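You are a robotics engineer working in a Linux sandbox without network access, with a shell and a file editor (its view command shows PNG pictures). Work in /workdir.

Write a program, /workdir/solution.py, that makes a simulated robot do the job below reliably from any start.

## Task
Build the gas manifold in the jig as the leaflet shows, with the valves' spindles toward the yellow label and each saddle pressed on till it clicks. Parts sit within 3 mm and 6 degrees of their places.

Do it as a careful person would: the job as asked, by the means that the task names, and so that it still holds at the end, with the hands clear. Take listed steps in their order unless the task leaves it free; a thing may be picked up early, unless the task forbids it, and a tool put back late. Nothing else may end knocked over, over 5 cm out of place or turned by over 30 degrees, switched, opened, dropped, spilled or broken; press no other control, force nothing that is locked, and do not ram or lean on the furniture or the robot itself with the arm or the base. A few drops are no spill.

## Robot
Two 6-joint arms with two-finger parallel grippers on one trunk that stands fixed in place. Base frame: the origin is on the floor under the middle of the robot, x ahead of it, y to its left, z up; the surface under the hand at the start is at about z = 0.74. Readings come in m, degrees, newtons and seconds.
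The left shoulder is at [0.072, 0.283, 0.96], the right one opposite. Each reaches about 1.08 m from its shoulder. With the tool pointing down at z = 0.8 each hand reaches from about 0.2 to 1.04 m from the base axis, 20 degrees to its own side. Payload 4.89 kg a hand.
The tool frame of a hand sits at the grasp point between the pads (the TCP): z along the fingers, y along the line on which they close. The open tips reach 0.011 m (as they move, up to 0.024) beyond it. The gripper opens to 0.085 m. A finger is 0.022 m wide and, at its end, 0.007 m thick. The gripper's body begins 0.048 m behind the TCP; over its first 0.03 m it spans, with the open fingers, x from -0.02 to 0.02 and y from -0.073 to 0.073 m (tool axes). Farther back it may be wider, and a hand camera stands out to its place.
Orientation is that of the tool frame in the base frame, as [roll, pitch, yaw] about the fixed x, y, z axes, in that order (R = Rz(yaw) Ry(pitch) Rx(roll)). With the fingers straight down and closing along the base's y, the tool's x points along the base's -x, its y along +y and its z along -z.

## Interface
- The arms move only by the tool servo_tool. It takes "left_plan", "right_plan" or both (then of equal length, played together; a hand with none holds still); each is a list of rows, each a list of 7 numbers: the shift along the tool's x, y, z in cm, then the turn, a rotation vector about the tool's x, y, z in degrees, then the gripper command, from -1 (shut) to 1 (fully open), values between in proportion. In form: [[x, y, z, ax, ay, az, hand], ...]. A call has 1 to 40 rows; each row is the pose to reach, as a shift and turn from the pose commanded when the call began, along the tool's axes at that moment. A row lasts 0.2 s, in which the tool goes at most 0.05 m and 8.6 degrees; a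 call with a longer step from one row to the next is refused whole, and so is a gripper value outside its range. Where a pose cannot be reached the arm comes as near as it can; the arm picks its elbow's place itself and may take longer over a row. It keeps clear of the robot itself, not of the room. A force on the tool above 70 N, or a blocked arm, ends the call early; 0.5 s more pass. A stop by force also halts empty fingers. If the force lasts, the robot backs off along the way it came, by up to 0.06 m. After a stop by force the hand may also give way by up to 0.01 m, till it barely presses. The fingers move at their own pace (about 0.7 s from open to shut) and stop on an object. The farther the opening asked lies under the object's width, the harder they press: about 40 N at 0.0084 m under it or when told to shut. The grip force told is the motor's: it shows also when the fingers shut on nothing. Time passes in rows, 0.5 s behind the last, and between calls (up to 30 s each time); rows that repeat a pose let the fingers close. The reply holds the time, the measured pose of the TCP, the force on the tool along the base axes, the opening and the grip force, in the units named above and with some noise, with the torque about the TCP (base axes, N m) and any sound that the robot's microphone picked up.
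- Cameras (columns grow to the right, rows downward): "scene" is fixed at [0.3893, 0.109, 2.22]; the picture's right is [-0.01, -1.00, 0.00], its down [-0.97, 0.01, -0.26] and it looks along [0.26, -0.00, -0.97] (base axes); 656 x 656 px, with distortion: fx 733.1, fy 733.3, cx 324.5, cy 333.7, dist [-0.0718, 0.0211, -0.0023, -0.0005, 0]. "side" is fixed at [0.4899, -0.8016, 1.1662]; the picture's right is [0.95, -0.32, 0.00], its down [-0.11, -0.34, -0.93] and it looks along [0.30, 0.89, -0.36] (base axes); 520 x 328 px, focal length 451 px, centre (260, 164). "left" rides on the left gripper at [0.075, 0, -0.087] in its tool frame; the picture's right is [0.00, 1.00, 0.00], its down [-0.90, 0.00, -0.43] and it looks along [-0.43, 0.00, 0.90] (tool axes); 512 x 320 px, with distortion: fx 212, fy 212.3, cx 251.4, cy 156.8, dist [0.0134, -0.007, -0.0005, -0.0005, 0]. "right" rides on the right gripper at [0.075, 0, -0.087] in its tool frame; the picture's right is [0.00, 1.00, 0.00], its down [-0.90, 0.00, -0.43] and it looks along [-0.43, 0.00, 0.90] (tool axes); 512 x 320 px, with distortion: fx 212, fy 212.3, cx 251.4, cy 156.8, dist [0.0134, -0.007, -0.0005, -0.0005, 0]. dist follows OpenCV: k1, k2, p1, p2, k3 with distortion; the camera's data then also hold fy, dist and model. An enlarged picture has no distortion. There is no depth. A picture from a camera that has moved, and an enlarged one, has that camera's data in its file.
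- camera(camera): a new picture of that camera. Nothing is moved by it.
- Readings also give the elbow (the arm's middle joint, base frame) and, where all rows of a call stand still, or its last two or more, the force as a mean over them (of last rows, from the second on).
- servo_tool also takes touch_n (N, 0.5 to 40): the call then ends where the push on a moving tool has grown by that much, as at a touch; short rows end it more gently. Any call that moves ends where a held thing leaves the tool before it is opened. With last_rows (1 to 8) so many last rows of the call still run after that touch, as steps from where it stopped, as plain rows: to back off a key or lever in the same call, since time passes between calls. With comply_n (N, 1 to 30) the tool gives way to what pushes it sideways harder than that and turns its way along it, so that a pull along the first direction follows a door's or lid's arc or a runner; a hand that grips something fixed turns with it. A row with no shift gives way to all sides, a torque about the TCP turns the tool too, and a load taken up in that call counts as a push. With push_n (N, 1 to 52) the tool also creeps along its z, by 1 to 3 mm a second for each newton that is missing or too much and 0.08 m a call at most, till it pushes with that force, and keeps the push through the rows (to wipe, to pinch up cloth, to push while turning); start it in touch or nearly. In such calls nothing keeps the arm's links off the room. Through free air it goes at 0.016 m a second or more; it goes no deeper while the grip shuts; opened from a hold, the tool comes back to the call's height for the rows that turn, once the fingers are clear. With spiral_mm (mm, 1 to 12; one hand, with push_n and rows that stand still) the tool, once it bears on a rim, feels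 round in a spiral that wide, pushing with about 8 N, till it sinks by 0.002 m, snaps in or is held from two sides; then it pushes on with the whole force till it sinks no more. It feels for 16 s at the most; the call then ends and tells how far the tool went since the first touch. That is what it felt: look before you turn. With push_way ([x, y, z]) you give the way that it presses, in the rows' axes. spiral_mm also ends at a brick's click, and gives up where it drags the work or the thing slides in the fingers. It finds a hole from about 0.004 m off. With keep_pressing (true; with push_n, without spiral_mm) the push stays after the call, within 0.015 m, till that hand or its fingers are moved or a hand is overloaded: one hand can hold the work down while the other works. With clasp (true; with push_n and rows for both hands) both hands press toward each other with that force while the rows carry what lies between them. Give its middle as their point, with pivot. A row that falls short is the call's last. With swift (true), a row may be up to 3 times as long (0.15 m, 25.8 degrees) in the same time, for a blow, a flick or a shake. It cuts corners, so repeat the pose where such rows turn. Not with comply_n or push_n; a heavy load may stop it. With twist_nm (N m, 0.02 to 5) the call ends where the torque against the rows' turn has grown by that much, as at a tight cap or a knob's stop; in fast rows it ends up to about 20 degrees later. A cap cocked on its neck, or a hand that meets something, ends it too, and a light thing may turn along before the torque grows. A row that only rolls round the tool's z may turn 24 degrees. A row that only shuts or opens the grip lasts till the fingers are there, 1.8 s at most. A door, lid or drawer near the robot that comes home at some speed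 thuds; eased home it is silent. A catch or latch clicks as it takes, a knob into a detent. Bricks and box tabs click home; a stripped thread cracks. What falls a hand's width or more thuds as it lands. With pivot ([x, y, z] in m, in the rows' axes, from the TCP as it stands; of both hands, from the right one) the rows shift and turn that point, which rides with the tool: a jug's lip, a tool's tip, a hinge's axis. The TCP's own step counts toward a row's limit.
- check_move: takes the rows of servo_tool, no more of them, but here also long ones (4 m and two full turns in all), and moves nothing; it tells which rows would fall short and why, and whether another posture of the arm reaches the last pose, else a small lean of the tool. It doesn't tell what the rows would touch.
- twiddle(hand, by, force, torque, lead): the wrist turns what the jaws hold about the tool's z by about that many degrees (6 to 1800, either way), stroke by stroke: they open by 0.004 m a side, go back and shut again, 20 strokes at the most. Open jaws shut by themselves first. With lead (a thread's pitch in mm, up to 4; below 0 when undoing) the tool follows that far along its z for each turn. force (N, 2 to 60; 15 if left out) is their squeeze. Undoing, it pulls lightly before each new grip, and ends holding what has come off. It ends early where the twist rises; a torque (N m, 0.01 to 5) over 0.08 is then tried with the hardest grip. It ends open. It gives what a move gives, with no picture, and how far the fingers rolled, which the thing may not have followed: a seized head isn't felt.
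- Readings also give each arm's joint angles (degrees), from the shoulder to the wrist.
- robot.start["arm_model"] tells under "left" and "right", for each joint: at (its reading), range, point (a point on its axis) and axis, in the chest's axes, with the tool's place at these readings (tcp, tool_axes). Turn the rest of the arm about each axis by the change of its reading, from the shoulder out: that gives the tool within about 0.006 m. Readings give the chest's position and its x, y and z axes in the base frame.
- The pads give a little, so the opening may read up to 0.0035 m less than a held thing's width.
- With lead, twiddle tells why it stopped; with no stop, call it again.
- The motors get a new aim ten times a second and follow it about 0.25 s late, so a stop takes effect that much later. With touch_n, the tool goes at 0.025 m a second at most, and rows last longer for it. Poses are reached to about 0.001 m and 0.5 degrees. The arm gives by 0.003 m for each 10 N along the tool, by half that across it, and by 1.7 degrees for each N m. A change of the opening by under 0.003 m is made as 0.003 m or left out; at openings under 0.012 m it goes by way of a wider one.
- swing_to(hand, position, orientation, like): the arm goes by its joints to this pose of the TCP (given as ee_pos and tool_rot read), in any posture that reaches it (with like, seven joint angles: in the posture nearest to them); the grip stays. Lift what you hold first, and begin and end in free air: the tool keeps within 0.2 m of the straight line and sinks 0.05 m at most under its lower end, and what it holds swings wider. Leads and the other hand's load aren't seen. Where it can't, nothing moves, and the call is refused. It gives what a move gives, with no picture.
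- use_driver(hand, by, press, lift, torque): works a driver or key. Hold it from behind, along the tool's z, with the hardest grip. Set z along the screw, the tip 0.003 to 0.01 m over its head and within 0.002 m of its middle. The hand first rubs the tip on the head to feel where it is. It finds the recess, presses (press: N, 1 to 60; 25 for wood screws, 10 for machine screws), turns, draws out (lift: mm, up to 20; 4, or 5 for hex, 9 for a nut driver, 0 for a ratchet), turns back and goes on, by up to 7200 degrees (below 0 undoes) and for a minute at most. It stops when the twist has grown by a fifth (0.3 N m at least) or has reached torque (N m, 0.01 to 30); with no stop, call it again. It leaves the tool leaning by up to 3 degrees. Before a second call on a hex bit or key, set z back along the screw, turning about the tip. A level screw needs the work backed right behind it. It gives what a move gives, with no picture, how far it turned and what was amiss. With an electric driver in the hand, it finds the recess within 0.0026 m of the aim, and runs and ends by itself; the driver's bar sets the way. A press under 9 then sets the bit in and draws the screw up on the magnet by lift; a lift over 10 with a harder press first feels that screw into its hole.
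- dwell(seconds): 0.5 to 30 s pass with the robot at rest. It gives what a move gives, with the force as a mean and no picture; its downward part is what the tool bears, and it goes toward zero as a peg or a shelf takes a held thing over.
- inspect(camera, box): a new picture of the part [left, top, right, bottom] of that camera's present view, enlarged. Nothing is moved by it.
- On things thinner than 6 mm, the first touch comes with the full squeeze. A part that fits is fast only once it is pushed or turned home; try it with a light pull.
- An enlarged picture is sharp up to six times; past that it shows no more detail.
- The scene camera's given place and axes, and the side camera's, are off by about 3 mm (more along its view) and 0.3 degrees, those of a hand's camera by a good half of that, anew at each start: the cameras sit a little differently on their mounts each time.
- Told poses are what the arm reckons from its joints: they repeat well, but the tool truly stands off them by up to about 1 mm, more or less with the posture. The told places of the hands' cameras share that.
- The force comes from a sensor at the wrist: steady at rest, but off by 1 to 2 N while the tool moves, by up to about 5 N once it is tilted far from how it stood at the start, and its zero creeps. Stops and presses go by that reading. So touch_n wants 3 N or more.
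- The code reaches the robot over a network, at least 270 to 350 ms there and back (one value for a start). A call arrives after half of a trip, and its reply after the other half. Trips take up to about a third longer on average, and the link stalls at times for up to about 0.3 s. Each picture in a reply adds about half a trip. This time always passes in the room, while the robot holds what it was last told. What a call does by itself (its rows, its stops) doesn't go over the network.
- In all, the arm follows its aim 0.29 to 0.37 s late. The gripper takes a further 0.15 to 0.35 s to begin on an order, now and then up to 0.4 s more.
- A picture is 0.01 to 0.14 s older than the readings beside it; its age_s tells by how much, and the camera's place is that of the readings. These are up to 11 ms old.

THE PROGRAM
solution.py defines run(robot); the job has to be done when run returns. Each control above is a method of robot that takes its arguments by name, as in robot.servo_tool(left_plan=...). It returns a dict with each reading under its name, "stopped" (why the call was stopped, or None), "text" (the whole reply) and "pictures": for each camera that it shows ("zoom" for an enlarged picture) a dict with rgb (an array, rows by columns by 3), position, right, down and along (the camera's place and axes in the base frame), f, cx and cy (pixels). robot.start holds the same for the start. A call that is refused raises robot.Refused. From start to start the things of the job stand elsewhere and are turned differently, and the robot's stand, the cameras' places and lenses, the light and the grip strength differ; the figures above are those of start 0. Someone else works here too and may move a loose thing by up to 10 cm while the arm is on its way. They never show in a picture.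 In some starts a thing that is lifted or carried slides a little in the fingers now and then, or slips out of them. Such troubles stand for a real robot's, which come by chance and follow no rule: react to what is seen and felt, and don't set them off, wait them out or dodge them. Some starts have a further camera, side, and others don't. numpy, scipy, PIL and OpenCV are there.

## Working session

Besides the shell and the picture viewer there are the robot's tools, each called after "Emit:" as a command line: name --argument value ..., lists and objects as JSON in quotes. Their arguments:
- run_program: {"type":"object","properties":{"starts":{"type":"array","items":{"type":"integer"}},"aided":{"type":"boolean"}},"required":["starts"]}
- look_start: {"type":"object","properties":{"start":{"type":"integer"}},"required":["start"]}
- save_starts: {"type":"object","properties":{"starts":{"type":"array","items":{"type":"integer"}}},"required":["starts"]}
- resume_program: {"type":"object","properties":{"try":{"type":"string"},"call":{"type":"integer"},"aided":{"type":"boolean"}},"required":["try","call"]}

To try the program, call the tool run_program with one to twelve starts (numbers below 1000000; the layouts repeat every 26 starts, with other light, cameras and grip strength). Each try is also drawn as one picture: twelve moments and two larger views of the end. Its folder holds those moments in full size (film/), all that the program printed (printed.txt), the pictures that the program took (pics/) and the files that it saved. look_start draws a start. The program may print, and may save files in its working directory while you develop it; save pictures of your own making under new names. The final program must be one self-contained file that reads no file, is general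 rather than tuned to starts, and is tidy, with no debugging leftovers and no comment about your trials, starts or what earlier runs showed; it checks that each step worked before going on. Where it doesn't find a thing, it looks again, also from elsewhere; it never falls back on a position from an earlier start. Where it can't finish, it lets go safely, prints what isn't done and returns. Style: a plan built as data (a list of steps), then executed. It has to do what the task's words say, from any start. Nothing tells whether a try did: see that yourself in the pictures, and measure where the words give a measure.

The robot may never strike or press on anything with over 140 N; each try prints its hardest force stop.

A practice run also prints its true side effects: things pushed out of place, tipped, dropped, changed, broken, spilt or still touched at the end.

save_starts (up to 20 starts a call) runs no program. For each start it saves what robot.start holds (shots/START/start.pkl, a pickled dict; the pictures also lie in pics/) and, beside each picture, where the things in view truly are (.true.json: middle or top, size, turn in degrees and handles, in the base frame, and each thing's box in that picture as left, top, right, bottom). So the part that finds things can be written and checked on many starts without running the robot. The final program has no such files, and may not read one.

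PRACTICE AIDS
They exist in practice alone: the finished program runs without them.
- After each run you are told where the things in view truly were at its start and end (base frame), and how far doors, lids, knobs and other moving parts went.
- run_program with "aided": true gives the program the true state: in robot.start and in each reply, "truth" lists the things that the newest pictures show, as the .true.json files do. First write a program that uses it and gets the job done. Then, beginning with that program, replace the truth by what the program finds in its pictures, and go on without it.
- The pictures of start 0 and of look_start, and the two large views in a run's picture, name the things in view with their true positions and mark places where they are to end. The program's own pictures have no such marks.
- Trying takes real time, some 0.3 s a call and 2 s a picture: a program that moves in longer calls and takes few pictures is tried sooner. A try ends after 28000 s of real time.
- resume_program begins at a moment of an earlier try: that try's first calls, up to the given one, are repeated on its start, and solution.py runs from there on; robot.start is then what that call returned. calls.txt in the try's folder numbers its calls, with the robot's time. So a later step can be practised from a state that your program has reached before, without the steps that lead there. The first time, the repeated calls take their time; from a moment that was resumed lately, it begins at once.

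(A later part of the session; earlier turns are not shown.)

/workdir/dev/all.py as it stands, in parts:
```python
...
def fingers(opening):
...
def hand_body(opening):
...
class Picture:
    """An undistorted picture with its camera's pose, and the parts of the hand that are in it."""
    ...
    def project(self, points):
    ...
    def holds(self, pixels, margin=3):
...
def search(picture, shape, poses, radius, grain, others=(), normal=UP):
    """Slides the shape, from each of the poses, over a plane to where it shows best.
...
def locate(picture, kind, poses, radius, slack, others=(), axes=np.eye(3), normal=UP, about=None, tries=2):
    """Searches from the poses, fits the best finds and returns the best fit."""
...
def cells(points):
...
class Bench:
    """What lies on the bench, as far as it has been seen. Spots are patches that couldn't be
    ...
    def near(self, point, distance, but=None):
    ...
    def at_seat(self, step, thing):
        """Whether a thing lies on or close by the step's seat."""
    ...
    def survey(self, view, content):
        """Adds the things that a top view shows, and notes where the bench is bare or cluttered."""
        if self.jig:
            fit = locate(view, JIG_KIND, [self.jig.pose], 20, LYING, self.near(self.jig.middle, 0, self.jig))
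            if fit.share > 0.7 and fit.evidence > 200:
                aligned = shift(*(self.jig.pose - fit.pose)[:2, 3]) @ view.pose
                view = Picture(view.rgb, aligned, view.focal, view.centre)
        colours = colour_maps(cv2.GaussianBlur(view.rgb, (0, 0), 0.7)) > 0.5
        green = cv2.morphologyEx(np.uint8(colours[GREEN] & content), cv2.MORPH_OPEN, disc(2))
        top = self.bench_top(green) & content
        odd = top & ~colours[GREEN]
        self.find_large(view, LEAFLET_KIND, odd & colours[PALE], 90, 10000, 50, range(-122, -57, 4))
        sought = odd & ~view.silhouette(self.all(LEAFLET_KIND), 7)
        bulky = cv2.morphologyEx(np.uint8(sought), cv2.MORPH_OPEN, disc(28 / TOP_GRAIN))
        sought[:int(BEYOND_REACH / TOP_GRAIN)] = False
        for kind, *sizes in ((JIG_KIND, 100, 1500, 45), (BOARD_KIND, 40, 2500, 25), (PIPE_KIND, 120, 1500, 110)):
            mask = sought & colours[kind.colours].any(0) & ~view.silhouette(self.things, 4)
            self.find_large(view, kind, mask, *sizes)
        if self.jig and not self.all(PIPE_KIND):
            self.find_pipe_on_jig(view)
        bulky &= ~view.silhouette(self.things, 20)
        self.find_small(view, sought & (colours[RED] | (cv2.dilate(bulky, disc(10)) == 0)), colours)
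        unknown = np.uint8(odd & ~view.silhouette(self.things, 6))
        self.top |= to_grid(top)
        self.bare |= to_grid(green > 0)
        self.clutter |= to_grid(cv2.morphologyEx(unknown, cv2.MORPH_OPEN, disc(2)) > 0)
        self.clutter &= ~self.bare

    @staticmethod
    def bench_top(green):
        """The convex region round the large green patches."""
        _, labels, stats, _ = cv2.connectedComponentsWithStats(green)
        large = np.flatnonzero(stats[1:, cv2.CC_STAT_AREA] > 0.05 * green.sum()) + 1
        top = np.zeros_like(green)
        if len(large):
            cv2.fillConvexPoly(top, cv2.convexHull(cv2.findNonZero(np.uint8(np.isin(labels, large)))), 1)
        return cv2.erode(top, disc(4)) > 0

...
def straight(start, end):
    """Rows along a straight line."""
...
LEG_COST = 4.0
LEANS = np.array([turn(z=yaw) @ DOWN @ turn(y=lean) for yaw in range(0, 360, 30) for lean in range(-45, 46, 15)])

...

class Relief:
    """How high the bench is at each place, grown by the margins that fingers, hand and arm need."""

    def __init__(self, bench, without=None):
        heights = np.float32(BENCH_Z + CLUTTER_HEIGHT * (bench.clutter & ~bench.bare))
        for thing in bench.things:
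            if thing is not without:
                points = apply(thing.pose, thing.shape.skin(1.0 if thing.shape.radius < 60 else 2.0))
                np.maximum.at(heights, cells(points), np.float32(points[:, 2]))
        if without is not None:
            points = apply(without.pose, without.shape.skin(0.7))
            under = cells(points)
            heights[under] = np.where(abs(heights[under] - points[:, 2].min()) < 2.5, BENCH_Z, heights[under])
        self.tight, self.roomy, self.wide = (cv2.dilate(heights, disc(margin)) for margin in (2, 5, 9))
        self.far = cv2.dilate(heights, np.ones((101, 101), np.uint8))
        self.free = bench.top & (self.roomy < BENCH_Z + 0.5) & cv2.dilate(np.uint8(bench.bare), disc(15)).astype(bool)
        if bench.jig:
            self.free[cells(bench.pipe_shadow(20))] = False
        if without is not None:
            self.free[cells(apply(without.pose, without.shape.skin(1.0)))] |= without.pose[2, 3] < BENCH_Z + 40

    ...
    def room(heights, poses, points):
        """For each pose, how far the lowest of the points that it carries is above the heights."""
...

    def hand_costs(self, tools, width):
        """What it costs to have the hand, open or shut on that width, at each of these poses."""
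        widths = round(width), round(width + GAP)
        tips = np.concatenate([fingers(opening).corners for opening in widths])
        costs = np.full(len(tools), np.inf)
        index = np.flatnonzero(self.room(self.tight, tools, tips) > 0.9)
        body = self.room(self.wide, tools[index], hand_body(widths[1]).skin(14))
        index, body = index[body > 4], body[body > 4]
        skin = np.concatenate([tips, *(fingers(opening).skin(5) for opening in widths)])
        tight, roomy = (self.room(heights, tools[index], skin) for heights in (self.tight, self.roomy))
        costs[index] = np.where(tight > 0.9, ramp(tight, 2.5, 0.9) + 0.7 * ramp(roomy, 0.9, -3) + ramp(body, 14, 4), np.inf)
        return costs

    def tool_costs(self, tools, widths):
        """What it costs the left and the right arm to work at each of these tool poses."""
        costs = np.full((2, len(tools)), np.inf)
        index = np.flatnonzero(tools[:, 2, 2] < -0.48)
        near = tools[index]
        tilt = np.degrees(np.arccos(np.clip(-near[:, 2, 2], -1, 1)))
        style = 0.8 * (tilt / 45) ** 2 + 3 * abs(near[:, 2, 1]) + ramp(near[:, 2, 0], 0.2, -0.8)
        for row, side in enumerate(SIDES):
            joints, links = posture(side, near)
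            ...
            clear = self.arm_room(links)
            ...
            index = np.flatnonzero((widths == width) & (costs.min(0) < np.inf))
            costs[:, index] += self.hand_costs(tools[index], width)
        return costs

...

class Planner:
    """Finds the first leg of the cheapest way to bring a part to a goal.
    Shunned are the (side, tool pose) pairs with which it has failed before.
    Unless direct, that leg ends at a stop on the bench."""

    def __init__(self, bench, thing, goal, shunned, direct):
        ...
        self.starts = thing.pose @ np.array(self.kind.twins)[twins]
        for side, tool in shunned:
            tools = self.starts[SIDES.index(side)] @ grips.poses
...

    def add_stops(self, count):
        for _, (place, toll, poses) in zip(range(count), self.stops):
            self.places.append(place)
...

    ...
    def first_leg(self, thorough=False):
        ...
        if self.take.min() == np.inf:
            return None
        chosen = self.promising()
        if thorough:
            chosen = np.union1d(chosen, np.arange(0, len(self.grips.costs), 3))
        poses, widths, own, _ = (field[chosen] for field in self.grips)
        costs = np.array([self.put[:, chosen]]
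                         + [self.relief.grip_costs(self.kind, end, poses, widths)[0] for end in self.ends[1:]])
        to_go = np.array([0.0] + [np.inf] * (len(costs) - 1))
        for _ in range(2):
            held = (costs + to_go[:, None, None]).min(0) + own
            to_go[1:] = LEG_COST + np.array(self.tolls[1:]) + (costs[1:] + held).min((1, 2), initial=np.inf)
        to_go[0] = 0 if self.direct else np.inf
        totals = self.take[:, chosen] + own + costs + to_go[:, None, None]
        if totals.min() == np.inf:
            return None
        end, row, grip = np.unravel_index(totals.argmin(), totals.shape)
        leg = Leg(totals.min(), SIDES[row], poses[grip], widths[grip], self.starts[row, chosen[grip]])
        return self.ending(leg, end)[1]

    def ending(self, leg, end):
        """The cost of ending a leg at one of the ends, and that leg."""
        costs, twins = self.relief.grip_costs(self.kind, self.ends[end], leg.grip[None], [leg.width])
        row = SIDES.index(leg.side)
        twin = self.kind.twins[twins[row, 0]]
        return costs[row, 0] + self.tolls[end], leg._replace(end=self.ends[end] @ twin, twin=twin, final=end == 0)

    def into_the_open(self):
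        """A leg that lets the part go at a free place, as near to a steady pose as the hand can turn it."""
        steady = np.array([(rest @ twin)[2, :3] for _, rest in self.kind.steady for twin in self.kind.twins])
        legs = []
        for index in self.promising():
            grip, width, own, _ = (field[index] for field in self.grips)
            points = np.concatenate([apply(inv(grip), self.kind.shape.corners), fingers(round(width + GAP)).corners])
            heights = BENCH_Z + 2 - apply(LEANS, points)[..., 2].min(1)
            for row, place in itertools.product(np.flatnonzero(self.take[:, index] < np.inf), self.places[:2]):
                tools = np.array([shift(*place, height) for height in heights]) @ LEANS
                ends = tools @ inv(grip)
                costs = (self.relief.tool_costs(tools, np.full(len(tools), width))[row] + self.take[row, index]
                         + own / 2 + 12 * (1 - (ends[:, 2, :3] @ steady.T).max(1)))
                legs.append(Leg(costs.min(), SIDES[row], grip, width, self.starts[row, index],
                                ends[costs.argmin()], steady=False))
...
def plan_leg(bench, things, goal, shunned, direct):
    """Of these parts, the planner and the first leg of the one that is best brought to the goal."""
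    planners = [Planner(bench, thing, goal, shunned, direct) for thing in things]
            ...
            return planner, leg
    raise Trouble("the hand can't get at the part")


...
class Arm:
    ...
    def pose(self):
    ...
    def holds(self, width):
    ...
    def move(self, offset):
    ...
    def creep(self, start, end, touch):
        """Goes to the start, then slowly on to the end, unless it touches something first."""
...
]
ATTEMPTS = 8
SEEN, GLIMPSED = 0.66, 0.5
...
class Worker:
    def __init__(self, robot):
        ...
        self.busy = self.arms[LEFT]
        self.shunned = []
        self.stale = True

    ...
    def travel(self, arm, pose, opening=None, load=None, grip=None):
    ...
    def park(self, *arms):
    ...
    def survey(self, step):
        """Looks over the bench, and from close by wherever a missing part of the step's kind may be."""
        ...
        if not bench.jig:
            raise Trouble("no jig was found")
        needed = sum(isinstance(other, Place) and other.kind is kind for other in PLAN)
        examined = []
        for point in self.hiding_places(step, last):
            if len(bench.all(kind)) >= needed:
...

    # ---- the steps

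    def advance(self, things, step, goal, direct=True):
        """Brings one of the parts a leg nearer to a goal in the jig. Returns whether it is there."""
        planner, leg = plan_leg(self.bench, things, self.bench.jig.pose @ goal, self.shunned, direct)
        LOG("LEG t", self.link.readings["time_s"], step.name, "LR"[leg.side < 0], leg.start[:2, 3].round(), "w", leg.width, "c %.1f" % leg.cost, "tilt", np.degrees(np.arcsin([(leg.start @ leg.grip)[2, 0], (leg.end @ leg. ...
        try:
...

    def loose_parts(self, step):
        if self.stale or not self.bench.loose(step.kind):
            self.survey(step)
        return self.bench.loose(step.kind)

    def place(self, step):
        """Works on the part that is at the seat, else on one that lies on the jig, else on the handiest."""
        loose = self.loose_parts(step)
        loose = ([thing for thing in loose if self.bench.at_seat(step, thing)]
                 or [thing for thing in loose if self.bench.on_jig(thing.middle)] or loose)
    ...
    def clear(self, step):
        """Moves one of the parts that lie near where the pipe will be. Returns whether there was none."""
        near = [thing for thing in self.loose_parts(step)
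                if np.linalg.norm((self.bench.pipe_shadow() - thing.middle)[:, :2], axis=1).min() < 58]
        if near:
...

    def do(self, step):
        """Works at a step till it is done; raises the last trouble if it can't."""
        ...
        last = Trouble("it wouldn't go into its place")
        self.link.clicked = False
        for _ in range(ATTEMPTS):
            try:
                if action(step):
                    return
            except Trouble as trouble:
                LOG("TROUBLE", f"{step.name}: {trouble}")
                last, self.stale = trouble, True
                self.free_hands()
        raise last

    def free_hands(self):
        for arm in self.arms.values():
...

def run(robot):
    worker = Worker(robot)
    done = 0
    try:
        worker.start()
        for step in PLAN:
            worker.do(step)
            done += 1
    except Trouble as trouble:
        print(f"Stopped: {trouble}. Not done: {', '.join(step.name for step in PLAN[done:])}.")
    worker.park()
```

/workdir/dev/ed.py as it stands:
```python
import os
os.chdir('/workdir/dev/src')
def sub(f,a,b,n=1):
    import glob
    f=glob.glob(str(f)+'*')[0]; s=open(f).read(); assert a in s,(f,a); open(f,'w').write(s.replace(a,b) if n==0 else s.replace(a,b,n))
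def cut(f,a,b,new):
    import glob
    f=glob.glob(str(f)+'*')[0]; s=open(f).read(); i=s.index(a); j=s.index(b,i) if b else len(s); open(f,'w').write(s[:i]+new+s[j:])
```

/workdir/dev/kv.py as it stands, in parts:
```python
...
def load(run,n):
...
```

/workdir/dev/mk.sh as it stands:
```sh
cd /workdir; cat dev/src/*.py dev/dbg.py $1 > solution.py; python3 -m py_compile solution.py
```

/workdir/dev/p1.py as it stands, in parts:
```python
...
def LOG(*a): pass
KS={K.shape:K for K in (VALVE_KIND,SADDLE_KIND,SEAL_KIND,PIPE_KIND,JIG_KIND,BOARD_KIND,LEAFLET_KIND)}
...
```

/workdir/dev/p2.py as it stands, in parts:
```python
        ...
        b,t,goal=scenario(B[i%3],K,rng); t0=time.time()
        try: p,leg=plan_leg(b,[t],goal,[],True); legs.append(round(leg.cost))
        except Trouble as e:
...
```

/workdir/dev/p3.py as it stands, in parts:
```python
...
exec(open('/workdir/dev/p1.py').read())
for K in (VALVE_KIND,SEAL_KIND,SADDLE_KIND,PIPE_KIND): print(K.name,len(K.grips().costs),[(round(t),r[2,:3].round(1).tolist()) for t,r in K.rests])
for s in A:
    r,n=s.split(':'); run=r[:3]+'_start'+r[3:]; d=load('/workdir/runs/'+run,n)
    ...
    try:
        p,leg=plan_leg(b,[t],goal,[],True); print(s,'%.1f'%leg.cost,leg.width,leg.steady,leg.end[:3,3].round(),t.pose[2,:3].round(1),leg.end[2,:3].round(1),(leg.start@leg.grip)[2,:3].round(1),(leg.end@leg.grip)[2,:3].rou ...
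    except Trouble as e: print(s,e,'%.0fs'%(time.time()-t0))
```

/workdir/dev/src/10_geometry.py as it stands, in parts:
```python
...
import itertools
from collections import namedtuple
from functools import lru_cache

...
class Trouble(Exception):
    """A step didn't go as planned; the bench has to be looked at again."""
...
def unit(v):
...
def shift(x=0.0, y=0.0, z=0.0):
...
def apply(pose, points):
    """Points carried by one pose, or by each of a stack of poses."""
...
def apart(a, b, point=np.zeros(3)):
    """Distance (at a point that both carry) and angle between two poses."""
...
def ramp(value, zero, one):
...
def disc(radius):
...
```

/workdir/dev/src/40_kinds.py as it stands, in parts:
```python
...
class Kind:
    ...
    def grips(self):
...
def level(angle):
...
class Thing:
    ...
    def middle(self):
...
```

```bash
cd /workdir; cat > dev/z10.py <<'E'
import sys
A=sys.argv[1:]; sys.argv=['x']
exec(open('/workdir/dev/p1.py').read())
import re
for run in sorted(glob.glob('/workdir/runs/01[789]_*')+glob.glob('/workdir/runs/020_*')):
    seen=0
    for f in sorted(glob.glob(run+'/k*.pkl'))[1:]:
        if b'survey' not in open(f,'rb').read(60): continue
        d=load(run,f[-7:-4]); things=[Thing(KS[o.shape],o.pose) for o in d['O']]; jig=[t for t in things if t.kind is JIG_KIND][0]; view=d['pic']
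        key=sum(np.linalg.norm(t.middle[:2]-jig.middle[:2])<130 and t.middle[2]>770 for t in things)
        if key==seen: continue
        seen=key; b=Bench(); b.things=things
        fit=locate(view,JIG_KIND,[jig.pose],20,LYING,b.near(jig.middle,0,jig))
        view=Picture(view.rgb,shift(*(jig.pose-fit.pose)[:2,3])@view.pose,view.focal,view.centre); out='%s jig %.2f %.0f'%(run[-11:],fit.share,fit.evidence)
        piped=any(t.kind is PIPE_KIND and t.middle[2]>800 for t in things)
        for K,seats in ((VALVE_KIND,[shift(x,0,16) for x in NESTS]),(SEAL_KIND,[shift(x,0,42) for x in NESTS]),(PIPE_KIND,[PIPE_SEAT])):
            if piped and K is not PIPE_KIND: continue
            out+=' '+K.name[0]+':'
            for s in seats:
                P=jig.pose@s; me=[t for t in things if t.kind is K and apart(t.pose,P)[0]<3]; me=me and me[0]
                f=locate(view,K,[P],2,(1,1,.1,.1,.1,.5),b.near(P[:3,3],20,me),tries=1)
                sc=search(view,K.shape,[f.pose],0,K.grain,b.near(P[:3,3],20,me))[0].score/K.plain
                out+=' %s%.0f/%.0f'%('+' if me else '-',f.share*100,sc*100)
        print(out,flush=True)
E
python3 dev/z10.py | cut -c1-150
```

```text
/017_start3 jig 0.81 3813 p: +93/82
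/017_start8 jig 0.88 6177 v: +87/113 -50/26 -49/20 -44/25 s: -65/22 -39/7 -42/13 -39/8 p: -35/19
/017_start8 jig 0.87 5861 v: +90/110 +91/97 +85/91 +88/94 s: +88/101 +86/103 +80/97 +86/93 p: -41/16
018_start10 jig 0.87 4389 p: +90/78
018_start11 jig 0.90 5714 v: +90/110 +90/106 +86/106 +86/108 s: -63/25 -50/21 -55/26 -60/28 p: -37/27
018_start11 jig 0.90 5701 v: +86/102 +86/97 +83/91 +86/107 s: +86/94 +86/91 -80/80 -64/28 p: -41/27
018_start12 jig 0.85 5465 v: +88/112 +90/113 +90/114 +89/117 s: +88/105 -64/27 -55/24 -58/23 p: -39/24
018_start26 jig 0.87 5606 v: +86/107 +86/99 +85/96 +85/97 s: +86/101 +88/99 +86/104 +89/96 p: -41/23
018_start28 jig 0.88 6530 v: -50/29 -54/29 -53/29 -49/34 s: -23/7 -25/8 -27/8 -24/8 p: -31/21
018_start31 jig 0.90 5971 v: -47/24 -46/35 -49/22 -48/22 s: -31/6 -40/8 -46/7 -41/8 p: -34/24
018_start31 jig 0.90 5775 v: +86/118 +86/106 +85/103 -46/22 s: -66/19 -55/23 -68/25 -39/7 p: -41/26
019_start11 jig 0.91 5943 v: +89/109 -48/28 -49/30 -43/25 s: -57/24 -29/8 -22/8 -37/11 p: -32/28
019_start11 jig 0.91 5947 v: +90/107 +90/107 -48/30 -43/23 s: -61/25 -52/21 -27/8 -31/12 p: -35/25
019_start11 jig 0.91 5891 v: +89/108 +91/108 +86/106 -42/23 s: -64/25 -56/18 -57/27 -37/10 p: -36/27
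/020_start0 jig 0.92 6413 v: +91/120 -55/33 -54/32 -51/26 s: -65/27 -30/10 -27/9 -41/7 p: -33/28
/020_start0 jig 0.92 6308 v: +90/123 +88/120 -53/32 -50/26 s: -69/27 -65/26 -31/8 -32/8 p: -37/24
/020_start0 jig 0.91 4819 p: +98/76
/020_start0 jig 0.89 4726 p: +97/80
/020_start1 jig 0.84 5610 v: +86/102 -43/23 -42/26 -44/25 s: -64/30 -20/6 -32/11 -27/9 p: -30/18
/020_start1 jig 0.84 5522 v: +85/99 +85/97 +88/106 -46/24 s: -59/31 -61/28 -67/27 -38/9 p: -38/19
020_start10 jig 0.90 5940 v: -45/22 -51/27 -49/27 -41/18 s: -34/8 -35/7 -29/7 -29/7 p: -31/25
020_start11 jig 0.89 5571 v: -40/26 -46/28 -50/30 -34/25 s: -31/15 -29/8 -24/8 -32/11 p: -30/32
020_start11 jig 0.91 5862 v: +90/112 +90/108 -47/30 -43/23 s: -52/22 -59/25 -24/8 -29/11 p: -34/25
020_start11 jig 0.89 5574 v: +86/104 +89/107 +86/106 +86/107 s: +84/92 -55/26 -56/24 -72/28 p: -38/26
/020_start2 jig 0.88 5889 v: +87/116 -49/32 -48/27 -53/27 s: -73/24 -32/8 -27/9 -29/8 p: -34/21
/020_start2 jig 0.90 5968 v: +85/114 +91/114 +86/115 -54/27 s: -69/25 -62/21 -68/26 -29/8 p: -37/22
/020_start2 jig 0.87 5769 v: +87/105 +91/106 +87/117 +89/121 s: +89/101 +88/100 -70/25 -62/25 p: -41/22
/020_start2 jig 0.80 4131 p: +98/74
/020_start5 jig 0.89 5810 v: -42/22 -47/29 -42/21 -44/21 s: -19/8 -15/10 -39/15 -42/12 p: -33/20
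/020_start5 jig 0.86 5339 v: +86/98 +87/95 +82/102 +87/100 s: +86/106 +86/99 -60/29 -62/28 p: -40/20
/020_start5 jig 0.86 5335 v: +87/98 +87/95 +84/92 +87/100 s: +86/106 +86/99 +88/99 -63/27 p: -40/22
```

```bash
cd /workdir; cat > /tmp/e.py <<'E'
exec(open('/workdir/dev/ed.py').read())
sub(70,'for lean in range(-45, 46, 15)])','for lean in range(-60, 61, 15)])')
sub(70,'''    """Of these parts, the planner and the first leg of the one that is best brought to the goal."""''','''    """Of these parts, the planner and the first leg of the one that is best brought to the goal;
    None if the hand can get at none of them."""''')
sub(70,'''    raise Trouble("the hand can't get at the part")''','''    return None


class Nudger:
    """Finds a level stroke with shut fingers that pushes a part toward the open, under the pipe if need be."""

    def __init__(self, bench, thing):
        self.whole, self.relief = Relief(bench), Relief(bench, thing)
        self.skin, self.middle = apply(thing.pose, thing.shape.skin(1.5)), thing.middle
        self.ground = Relief(bench, thing, built=False).tight
        self.roof = np.full(GRID, np.inf, np.float32)
        for other in bench.things:
            if other.built:
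                points = np.float32(apply(other.pose, other.shape.skin(1.0)))
                np.minimum.at(self.roof, cells(points), points[:, 2])
        self.roof = cv2.erode(self.roof, disc(2))
        self.crowding = cv2.GaussianBlur(ramp(self.relief.tight, BENCH_Z, BENCH_Z + 40) + ~bench.top, (0, 0), 14)

    def blocked(self, pose, points):
        """Which of the points are neither over everything nor under an overhang."""
        points = apply(pose, points)
        z, at = points[..., 2], cells(points)
        return (z < self.relief.tight[at] + 0.9) & ((z < self.ground[at] + 0.9) | (z > self.roof[at] - 1.5))

    def starts(self, way):
        """Tool poses with the fingers a little behind the part."""
        aside = np.cross(UP, way)
        skin = self.skin[abs((self.skin - self.middle) @ aside) < 15]
        low, high = skin[:, 2].min(), skin[:, 2].max()
        for tool in LEANS:
            tips = apply(tool, fingers(0).skin(3))
            for height in np.arange(low + 2, high - 1.5, 7):
                front = tips[tips[:, 2] < tips[:, 2].min() + high + 1 - height]
                back = (front @ way).max() - ((skin - self.middle) @ way).min() + 4
                place = self.middle - back * way - (front @ aside).mean() * aside
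                for offset in (-8, 0, 8):
                    yield shift(*(place + offset * aside)[:2], height - tips[:, 2].min()) @ tool

    def stroke(self, shunned):
        """The side and the first and the last tool pose of the best stroke."""
        strokes = []
        touching = self.blocked(shift(z=1.5), self.skin)
        for way in np.array([level(angle) for angle in range(0, 360, 15)]):
            starts = np.array(list(self.starts(way)))
            costs = self.whole.tool_costs(starts, np.zeros(len(starts)), gap=0) / 4 + tolls_for(shunned, starts)
            for length in range(4, 45, 4):
                if self.blocked(shift(*length * way + 1.5 * UP), self.skin[~touching]).mean() > 0.1:
                    break
                usable = np.flatnonzero(costs.min(0) < np.inf)
                ends = shift(*(length + 4) * way) @ starts[usable]
                costs[:, usable[self.blocked(ends, fingers(0).skin(3)).any(1)
                                | (self.relief.room(self.relief.wide, ends, hand_body(0).skin(14)) < 4)]] = np.inf
                row, index = np.unravel_index(costs.argmin(), costs.shape)
                cost = costs[row, index] + 10 * self.crowding[cells(self.middle + length * way)] - length / 40
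                strokes.append((cost, SIDES[row], starts[index], shift(*(length + 4) * way) @ starts[index]))
        cost, *stroke = min(strokes, key=lambda stroke: stroke[0], default=[np.inf])
        if cost == np.inf:
            raise Trouble("the hand can't get at the part")
        return stroke
''')
sub(70,'def __init__(self, bench, without=None):','def __init__(self, bench, without=None, built=True):')
sub(70,'            if thing is not without:','            if thing is not without and (built or not thing.built):')
sub(70,'def hand_costs(self, tools, width):','def hand_costs(self, tools, width, gap):')
sub(70,'widths = round(width), round(width + GAP)','widths = round(width), round(width + gap)')
sub(70,'def tool_costs(self, tools, widths):','def tool_costs(self, tools, widths, gap=GAP):')
sub(70,'self.hand_costs(tools[index], width)','self.hand_costs(tools[index], width, gap)')
cut(70,'        for side, tool in shunned:','\n    def add_stops','''        self.take += [tolls_for(shunned, self.starts[row] @ grips.poses)[row] for row in range(len(SIDES))]
''')
sub(70,'''class Planner:''','''def tolls_for(shunned, tools):
    """Each arm's extra cost for tool poses like those, given with their side, at which it has failed before."""
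    tolls = np.zeros((2, len(tools)))
    for side, tool in shunned:
        tolls[SIDES.index(side)] += 3 * ((np.linalg.norm(tools[:, :3, 3] - tool[:3, 3], axis=1) < 30)
                                         & ((tools[:, :3, :3] * tool[:3, :3]).sum((1, 2)) > 2.9))
    return tolls


class Planner:''')
sub(70,'''    Shunned are the (side, tool pose) pairs with which it has failed before.
''','')
sub(70,'''class Relief:''','''class Relief:''')
# worker
sub(90,'''        planner, leg = plan_leg(self.bench, things, self.bench.jig.pose @ goal, self.shunned, direct)
''','''        self.link.clicked = False
        plan = plan_leg(self.bench, things, self.bench.jig.pose @ goal, self.shunned, direct)
        if not plan:
            self.nudge(things[0])
            return False
        planner, leg = plan
''')
sub(90,'''    # ---- the steps
''','''    def nudge(self, thing):
        """Pushes a part that can't be gripped where it lies."""
        side, start, end = Nudger(self.bench, thing).stroke(self.shunned)
        LOG("NUDGE t", self.link.readings["time_s"], thing.kind.name, thing.middle.round(), "LR"[side < 0], start[:3, 2].round(1), (end - start)[:3, 3].round())
        arm, self.stale = self.arms[side], True
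        self.shunned.append((side, start))
        self.travel(arm, shift(z=HOVER) @ start, 0)
        if not arm.creep(shift(z=25) @ start, start, 4) or apart(arm.pose, start)[0] < 2:
            start = shift(z=(arm.pose - start)[2, 3] + 0.3) @ start
            arm.creep(start, shift(*(end - start)[:2, 3]) @ start, 6)
            LOG(" pushed", (arm.pose - start)[:3, 3].round(1))
            arm.go(straight(arm.pose, start))
        arm.move(HOVER * UP)

    # ---- the steps
''')
sub(90,'''        near = [thing for thing in self.loose_parts(step)
''','''        self.survey(step)
        near = [thing for thing in self.bench.loose(step.kind)
''')
sub(90,'''    def loose_parts(self, step):
        if self.stale or not self.bench.loose(step.kind):
            self.survey(step)
        return self.bench.loose(step.kind)

''','')
sub(90,'''        loose = self.loose_parts(step)
''','''        if self.stale or not self.bench.loose(step.kind):
            self.survey(step)
        loose = self.bench.loose(step.kind)
''')
sub(90,'''            raise Trouble("no jig was found")
''','''            raise Trouble("no jig was found")
        if self.left()[0] is not step:
            raise Trouble("a part has come off its seat")
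''')
cut(90,'    def do(self, step):','    def free_hands','''    def left(self):
        """The steps that aren't done, or are undone again."""
        def is_done(step):
            if isinstance(step, Place):
                return any(thing.built and self.bench.at_seat(step, thing) for thing in self.bench.all(step.kind))
            return step.name in self.finished

        return [step for step in PLAN if not is_done(step)]

    def build(self):
        """Works at the first step that is left, till there is none; raises a trouble that it can't get past."""
        actions = {Place: self.place, Clear: self.clear, Press: self.press}
        attempts, troubles = Counter(), {}
        while steps := self.left():
            step = steps[0]
            attempts[step.name] += 1
            if attempts[step.name] > ATTEMPTS:
                raise troubles.get(step.name, Trouble("the part wouldn't go home"))
            try:
                if actions[type(step)](step):
                    self.finished.add(step.name)
            except Trouble as trouble:
                LOG("TROUBLE", f"{step.name}: {trouble}")
                troubles[step.name], self.stale = trouble, True
                self.free_hands()

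''')
sub(90,'self.shunned = []','self.shunned, self.finished = [], set()')
cut(90,'def run(robot):',None,'''def run(robot):
    worker = Worker(robot)
    try:
        worker.start()
        worker.build()
    except Trouble as trouble:
        print(f"Stopped: {trouble}. Not done: {', '.join(step.name for step in worker.left())}.")
    with suppress(Trouble):
        worker.free_hands()
        worker.park()
''')
sub(90,'''                self.free_hands()

''','''                with suppress(Trouble):
                    self.free_hands()

''')
sub(90,'ATTEMPTS = 8','ATTEMPTS = 12')
sub(10,'from collections import namedtuple\n','from collections import Counter, namedtuple\nfrom contextlib import suppress\n')
sub(50,'''                view = Picture(view.rgb, aligned, view.focal, view.centre)
''','''                view = Picture(view.rgb, aligned, view.focal, view.centre)
                self.check_built(view, content)
''')
sub(50,'''    @staticmethod
    def bench_top''','''    def check_built(self, view, content):
        """Forgets built parts that no longer show on their seats, as long as nothing covers or holds them."""
        built = [thing for thing in self.things if thing.built]
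        for thing in [thing for thing in built if thing.kind is PIPE_KIND] or built:
            place = view.project(apply(thing.pose, thing.shape.corners))
            if (view.holds(place).all() and content[tuple(place.astype(int).T[::-1])].all()
                    and all(other.kind is not SADDLE_KIND for other in built)):
                near = self.near(thing.middle, 20, thing)
                pose = locate(view, thing.kind, [thing.pose], 2, (1, 1, 0.1, 0.1, 0.1, 0.5), near, tries=1).pose
                score = search(view, thing.shape, [pose], 0, thing.kind.grain, near)[0].score / thing.kind.plain
                LOG(' check', thing.kind.name, round(score, 2)) if score < 0.7 else 0
                if score < FOUND:
                    self.things.remove(thing)

    @staticmethod
    def bench_top''')
E
python3 /tmp/e.py; sh dev/mk.sh; python3 - <<'E'
s=open('/workdir/dev/p2.py').read()
i=s.index("        try: p,leg"); j=s.index("        T=max")
s=s[:i]+'''        out=''; sh=[]
        for k in range(4):
            plan=plan_leg(b,[t],goal,[],True)
            if plan: legs.append(round(plan[1].cost)); out+=' ok'*(k>0)+' open'*(not plan[1].steady); break
            if k==0: out='%d %s %s'%(i,apply(inv(b.jig.pose),t.middle).round(),t.pose[2,:3].round(1))
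            try: side,st,en=Nudger(b,t).stroke(sh); sh.append((side,st))
            except Trouble: out+=' STUCK'; bad+=1; break
            d=(en-st)[:3,3]; d-=4*unit(d); t.pose=shift(*d)@t.pose; out+=' %s'%(d@b.jig.pose[:3,:3])[:2].round()
        else: bad+=1
        if out: print(out,'%.0fs'%(time.time()-t0),flush=True)
'''+s[j:]
open('/workdir/dev/p2.py','w').write(s)
s=open('/workdir/dev/p3.py').read()
s=s.replace("for K in (VALVE","if 0:\n  for K in (VALVE").replace("    try:\n        p,leg=plan_leg(b,[t],goal,[],True);","    for o in b.things: o.built=o is not t and o.middle[2]>770 and o.kind not in (JIG_KIND,LEAFLET_KIND)\n    try:\n        side,st,en=Nudger(b,t).stroke([]); print(s,side,st[:3,2].round(1),st[:3,3].round(),(en-st)[:3,3].round(),'%.0fs'%(time.time()-t0)); continue\n        p,leg=plan_leg(b,[t],goal,[],True);")
open('/workdir/dev/p3.py','w').write(s)
E
python3 dev/p3.py 02011:58 0201:42 0202:79;  (timeout 500 python3 dev/p2.py mc s 70 1 > /tmp/s.txt 2>&1 &  timeout 500 python3 dev/p2.py mc r 90 1 > /tmp/r.txt 2>&1; wait); tail -n 30 /tmp/s.txt /tmp/r.txt
```

```text
02011:58 1 [ 0.  0. -1.] [897. 124. 780.] [-48.   0.   0.] 1s
0201:42 1 [ 0.1 -0.2 -1. ] [ 853. -110.  794.] [48.  0.  0.] 12s
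0202:79 1 [-0.2 -0.1 -1. ] [882. 245. 790.] [-8. -2.  0.] 1s
==> /tmp/s.txt <==
8 [188.  36.  16.] [1. 0. 0.] [ 8. -2.] [-4. -0.] [ 7. -4.] [ 2. -3.] 3s
14 [52. 36. 16.] [1. 0. 0.] [-44.  -0.] [42. 11.] [42. 11.] [38. 22.] 6s
17 [125. -39.  24.] [0. 0. 1.] [-32.  -0.] [ 38. -22.] ok 5s
22 [79. 39. 21.] [ 0.  1. -0.] [38. 22.] ok 21s
26 [73. 31. 16.] [1. 0. 0.] [12.  0.] [-16.  -0.] [16.  0.] [-16.  -0.] 4s
34 [101.  60.  13.] [ 0.  1. -0.] [38. 22.] [38. 22.] ok 10s
36 [-7. 35. 24.] [ 0.  0. -1.] [-42.  11.] [31. 31.] ok 22s

==> /tmp/r.txt <==
8 [183.  -1.  11.] [0. 0. 1.] [  0. -44.] ok 2s
10 [129.  36.  11.] [0. 0. 1.] [8. 2.] [4. 1.] [ 1. -4.] STUCK 4s
11 [183.  -3.  11.] [0. 0. 1.] [  0. -44.] ok 2s
21 [-51. -37.  11.] [0. 0. 1.] [ 17. -10.] ok 2s
22 [185.  -7.  11.] [0. 0. 1.] [ -0. -44.] ok 2s
26 [118. -38.  11.] [0. 0. 1.] [-1.  4.] STUCK 2s
31 [127. -33.  11.] [0. 0. 1.] [-3.  2.] [-4.  1.] STUCK 3s
34 [115.  32.  11.] [0. 0. 1.] STUCK 1s
36 [-161.   38.   11.] [0. 0. 1.] STUCK 1s
53 [129. -52.   3.] [0. 0. 1.] [-42. -11.] ok 2s
54 [101.  32.  11.] [0. 0. 1.] [19.  5.] [8. 2.] [ 4. -1.] [ 3. -3.] 4s
57 [72. 23. 11.] [0. 0. 1.] [ 0. 44.] ok 1s
62 [132. -59.   3.] [0. 0. 1.] [-44.  -0.] ok 2s
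65 [140.  37.  11.] [0. 0. 1.] [ 4. -1.] [ 4. -1.] STUCK 3s
66 [114.  34.  11.] [0. 0. 1.] [12. -0.] [ 4. -0.] [ 2. -3.] STUCK 4s
bad 8 of 90 tmax 4 costs [4. 4. 5. 6.]
```

```bash
cd /workdir && wc -l dev/src/* && cat dev/mk.sh && cat dev/dbg.py && cat dev/inject.py
```

```text
   80 dev/src/10_geometry.py
  209 dev/src/20_shapes.py
  278 dev/src/30_vision.py
  139 dev/src/40_kinds.py
  231 dev/src/50_bench.py
   87 dev/src/60_reach.py
  307 dev/src/70_planner.py
  133 dev/src/80_arm.py
  460 dev/src/90_work.py
 1924 total
cd /workdir; cat dev/src/*.py dev/dbg.py $1 > solution.py; python3 -m py_compile solution.py
import pickle as _pk
_log=open('log.txt','w'); _n=[0]
def LOG(*a):
    print(*a,file=_log,flush=True)
    if str(a[0]).startswith(('TROUBLE',)): print(str(a[1])[:60])
def _nm(s):
    return next((k for k,v in globals().items() if v is s),None)
def _pic(pic):
    w=round(2*abs(pic.hand[0].shape.corners[:,1]).min()) if pic.hand else 0
    w=next((x for x in [w,w-2,*range(87)] if pic.hand and pic.hand[0].shape is fingers(x)),0)
    return dict(jpg=cv2.imencode('.png',np.clip(pic.rgb,0,255).astype(np.uint8))[1],pose=pic.pose,focal=pic.focal,centre=pic.centre,hand=pic.hand and (w,pic.hand[0].pose))
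def KEEP(name,pic,thing,others,**kw):
    _n[0]+=1
    pics=[_pic(p) for p in (pic if isinstance(pic,list) else [pic])]
    _pk.dump(dict(name=name,pics=pics,thing=thing and (_nm(thing.shape),thing.pose),others=[(_nm(t.shape),t.pose) for t in others],**kw),open('k%03d.pkl'%_n[0],'wb'))
    print('   #%d'%_n[0],file=_log,flush=True)
# dev only: drops parts over the jig on purpose
_DROP=dict(valve=0.25,seal=0.3,pipe=0.0,saddle=0.3)
_fit=Worker.fit; _rng=[None]; _dropped=set()
def _fit2(self,arm,thing,leg,step):
    if _rng[0] is None: _rng[0]=np.random.default_rng(int(self.link.robot.start['pictures']['scene']['rgb'].sum()))
    r=_rng[0]
    if step.name not in _dropped and r.random()<_DROP[thing.kind.name]:
        _dropped.add(step.name)
        k=0.5 if thing.kind is PIPE_KIND else 1
        off=self.bench.jig.pose[:3,:3]@np.array([r.uniform(-40,40),r.uniform(-25,25),r.uniform(5,25)])
        arm.go(straight(arm.pose,shift(*off)@turned_about(arm.pose,arm.pose[:3,3],r.uniform(-25,25)*k*k*UP)))
        w=arm.opening; arm.grip(arm.width+8); arm.grip(w)
        raise Trouble('INJECTED drop')
    return _fit(self,arm,thing,leg,step)
Worker.fit=_fit2
_ex=Worker.examine
def _ex2(self,kind,point):
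    _ex(self,kind,point)
    T=self.link.call('camera',camera=self.busy.name).get('truth') or []
    for t in T:
        c=np.array(t.get('centre',[0,0,0]))*1000
        if kind.name==t['name'].split()[-1] and np.linalg.norm(c-point)<55: LOG('   truth',c,t.get('yaw'),t.get('tilt'))
Worker.examine=_ex2
```

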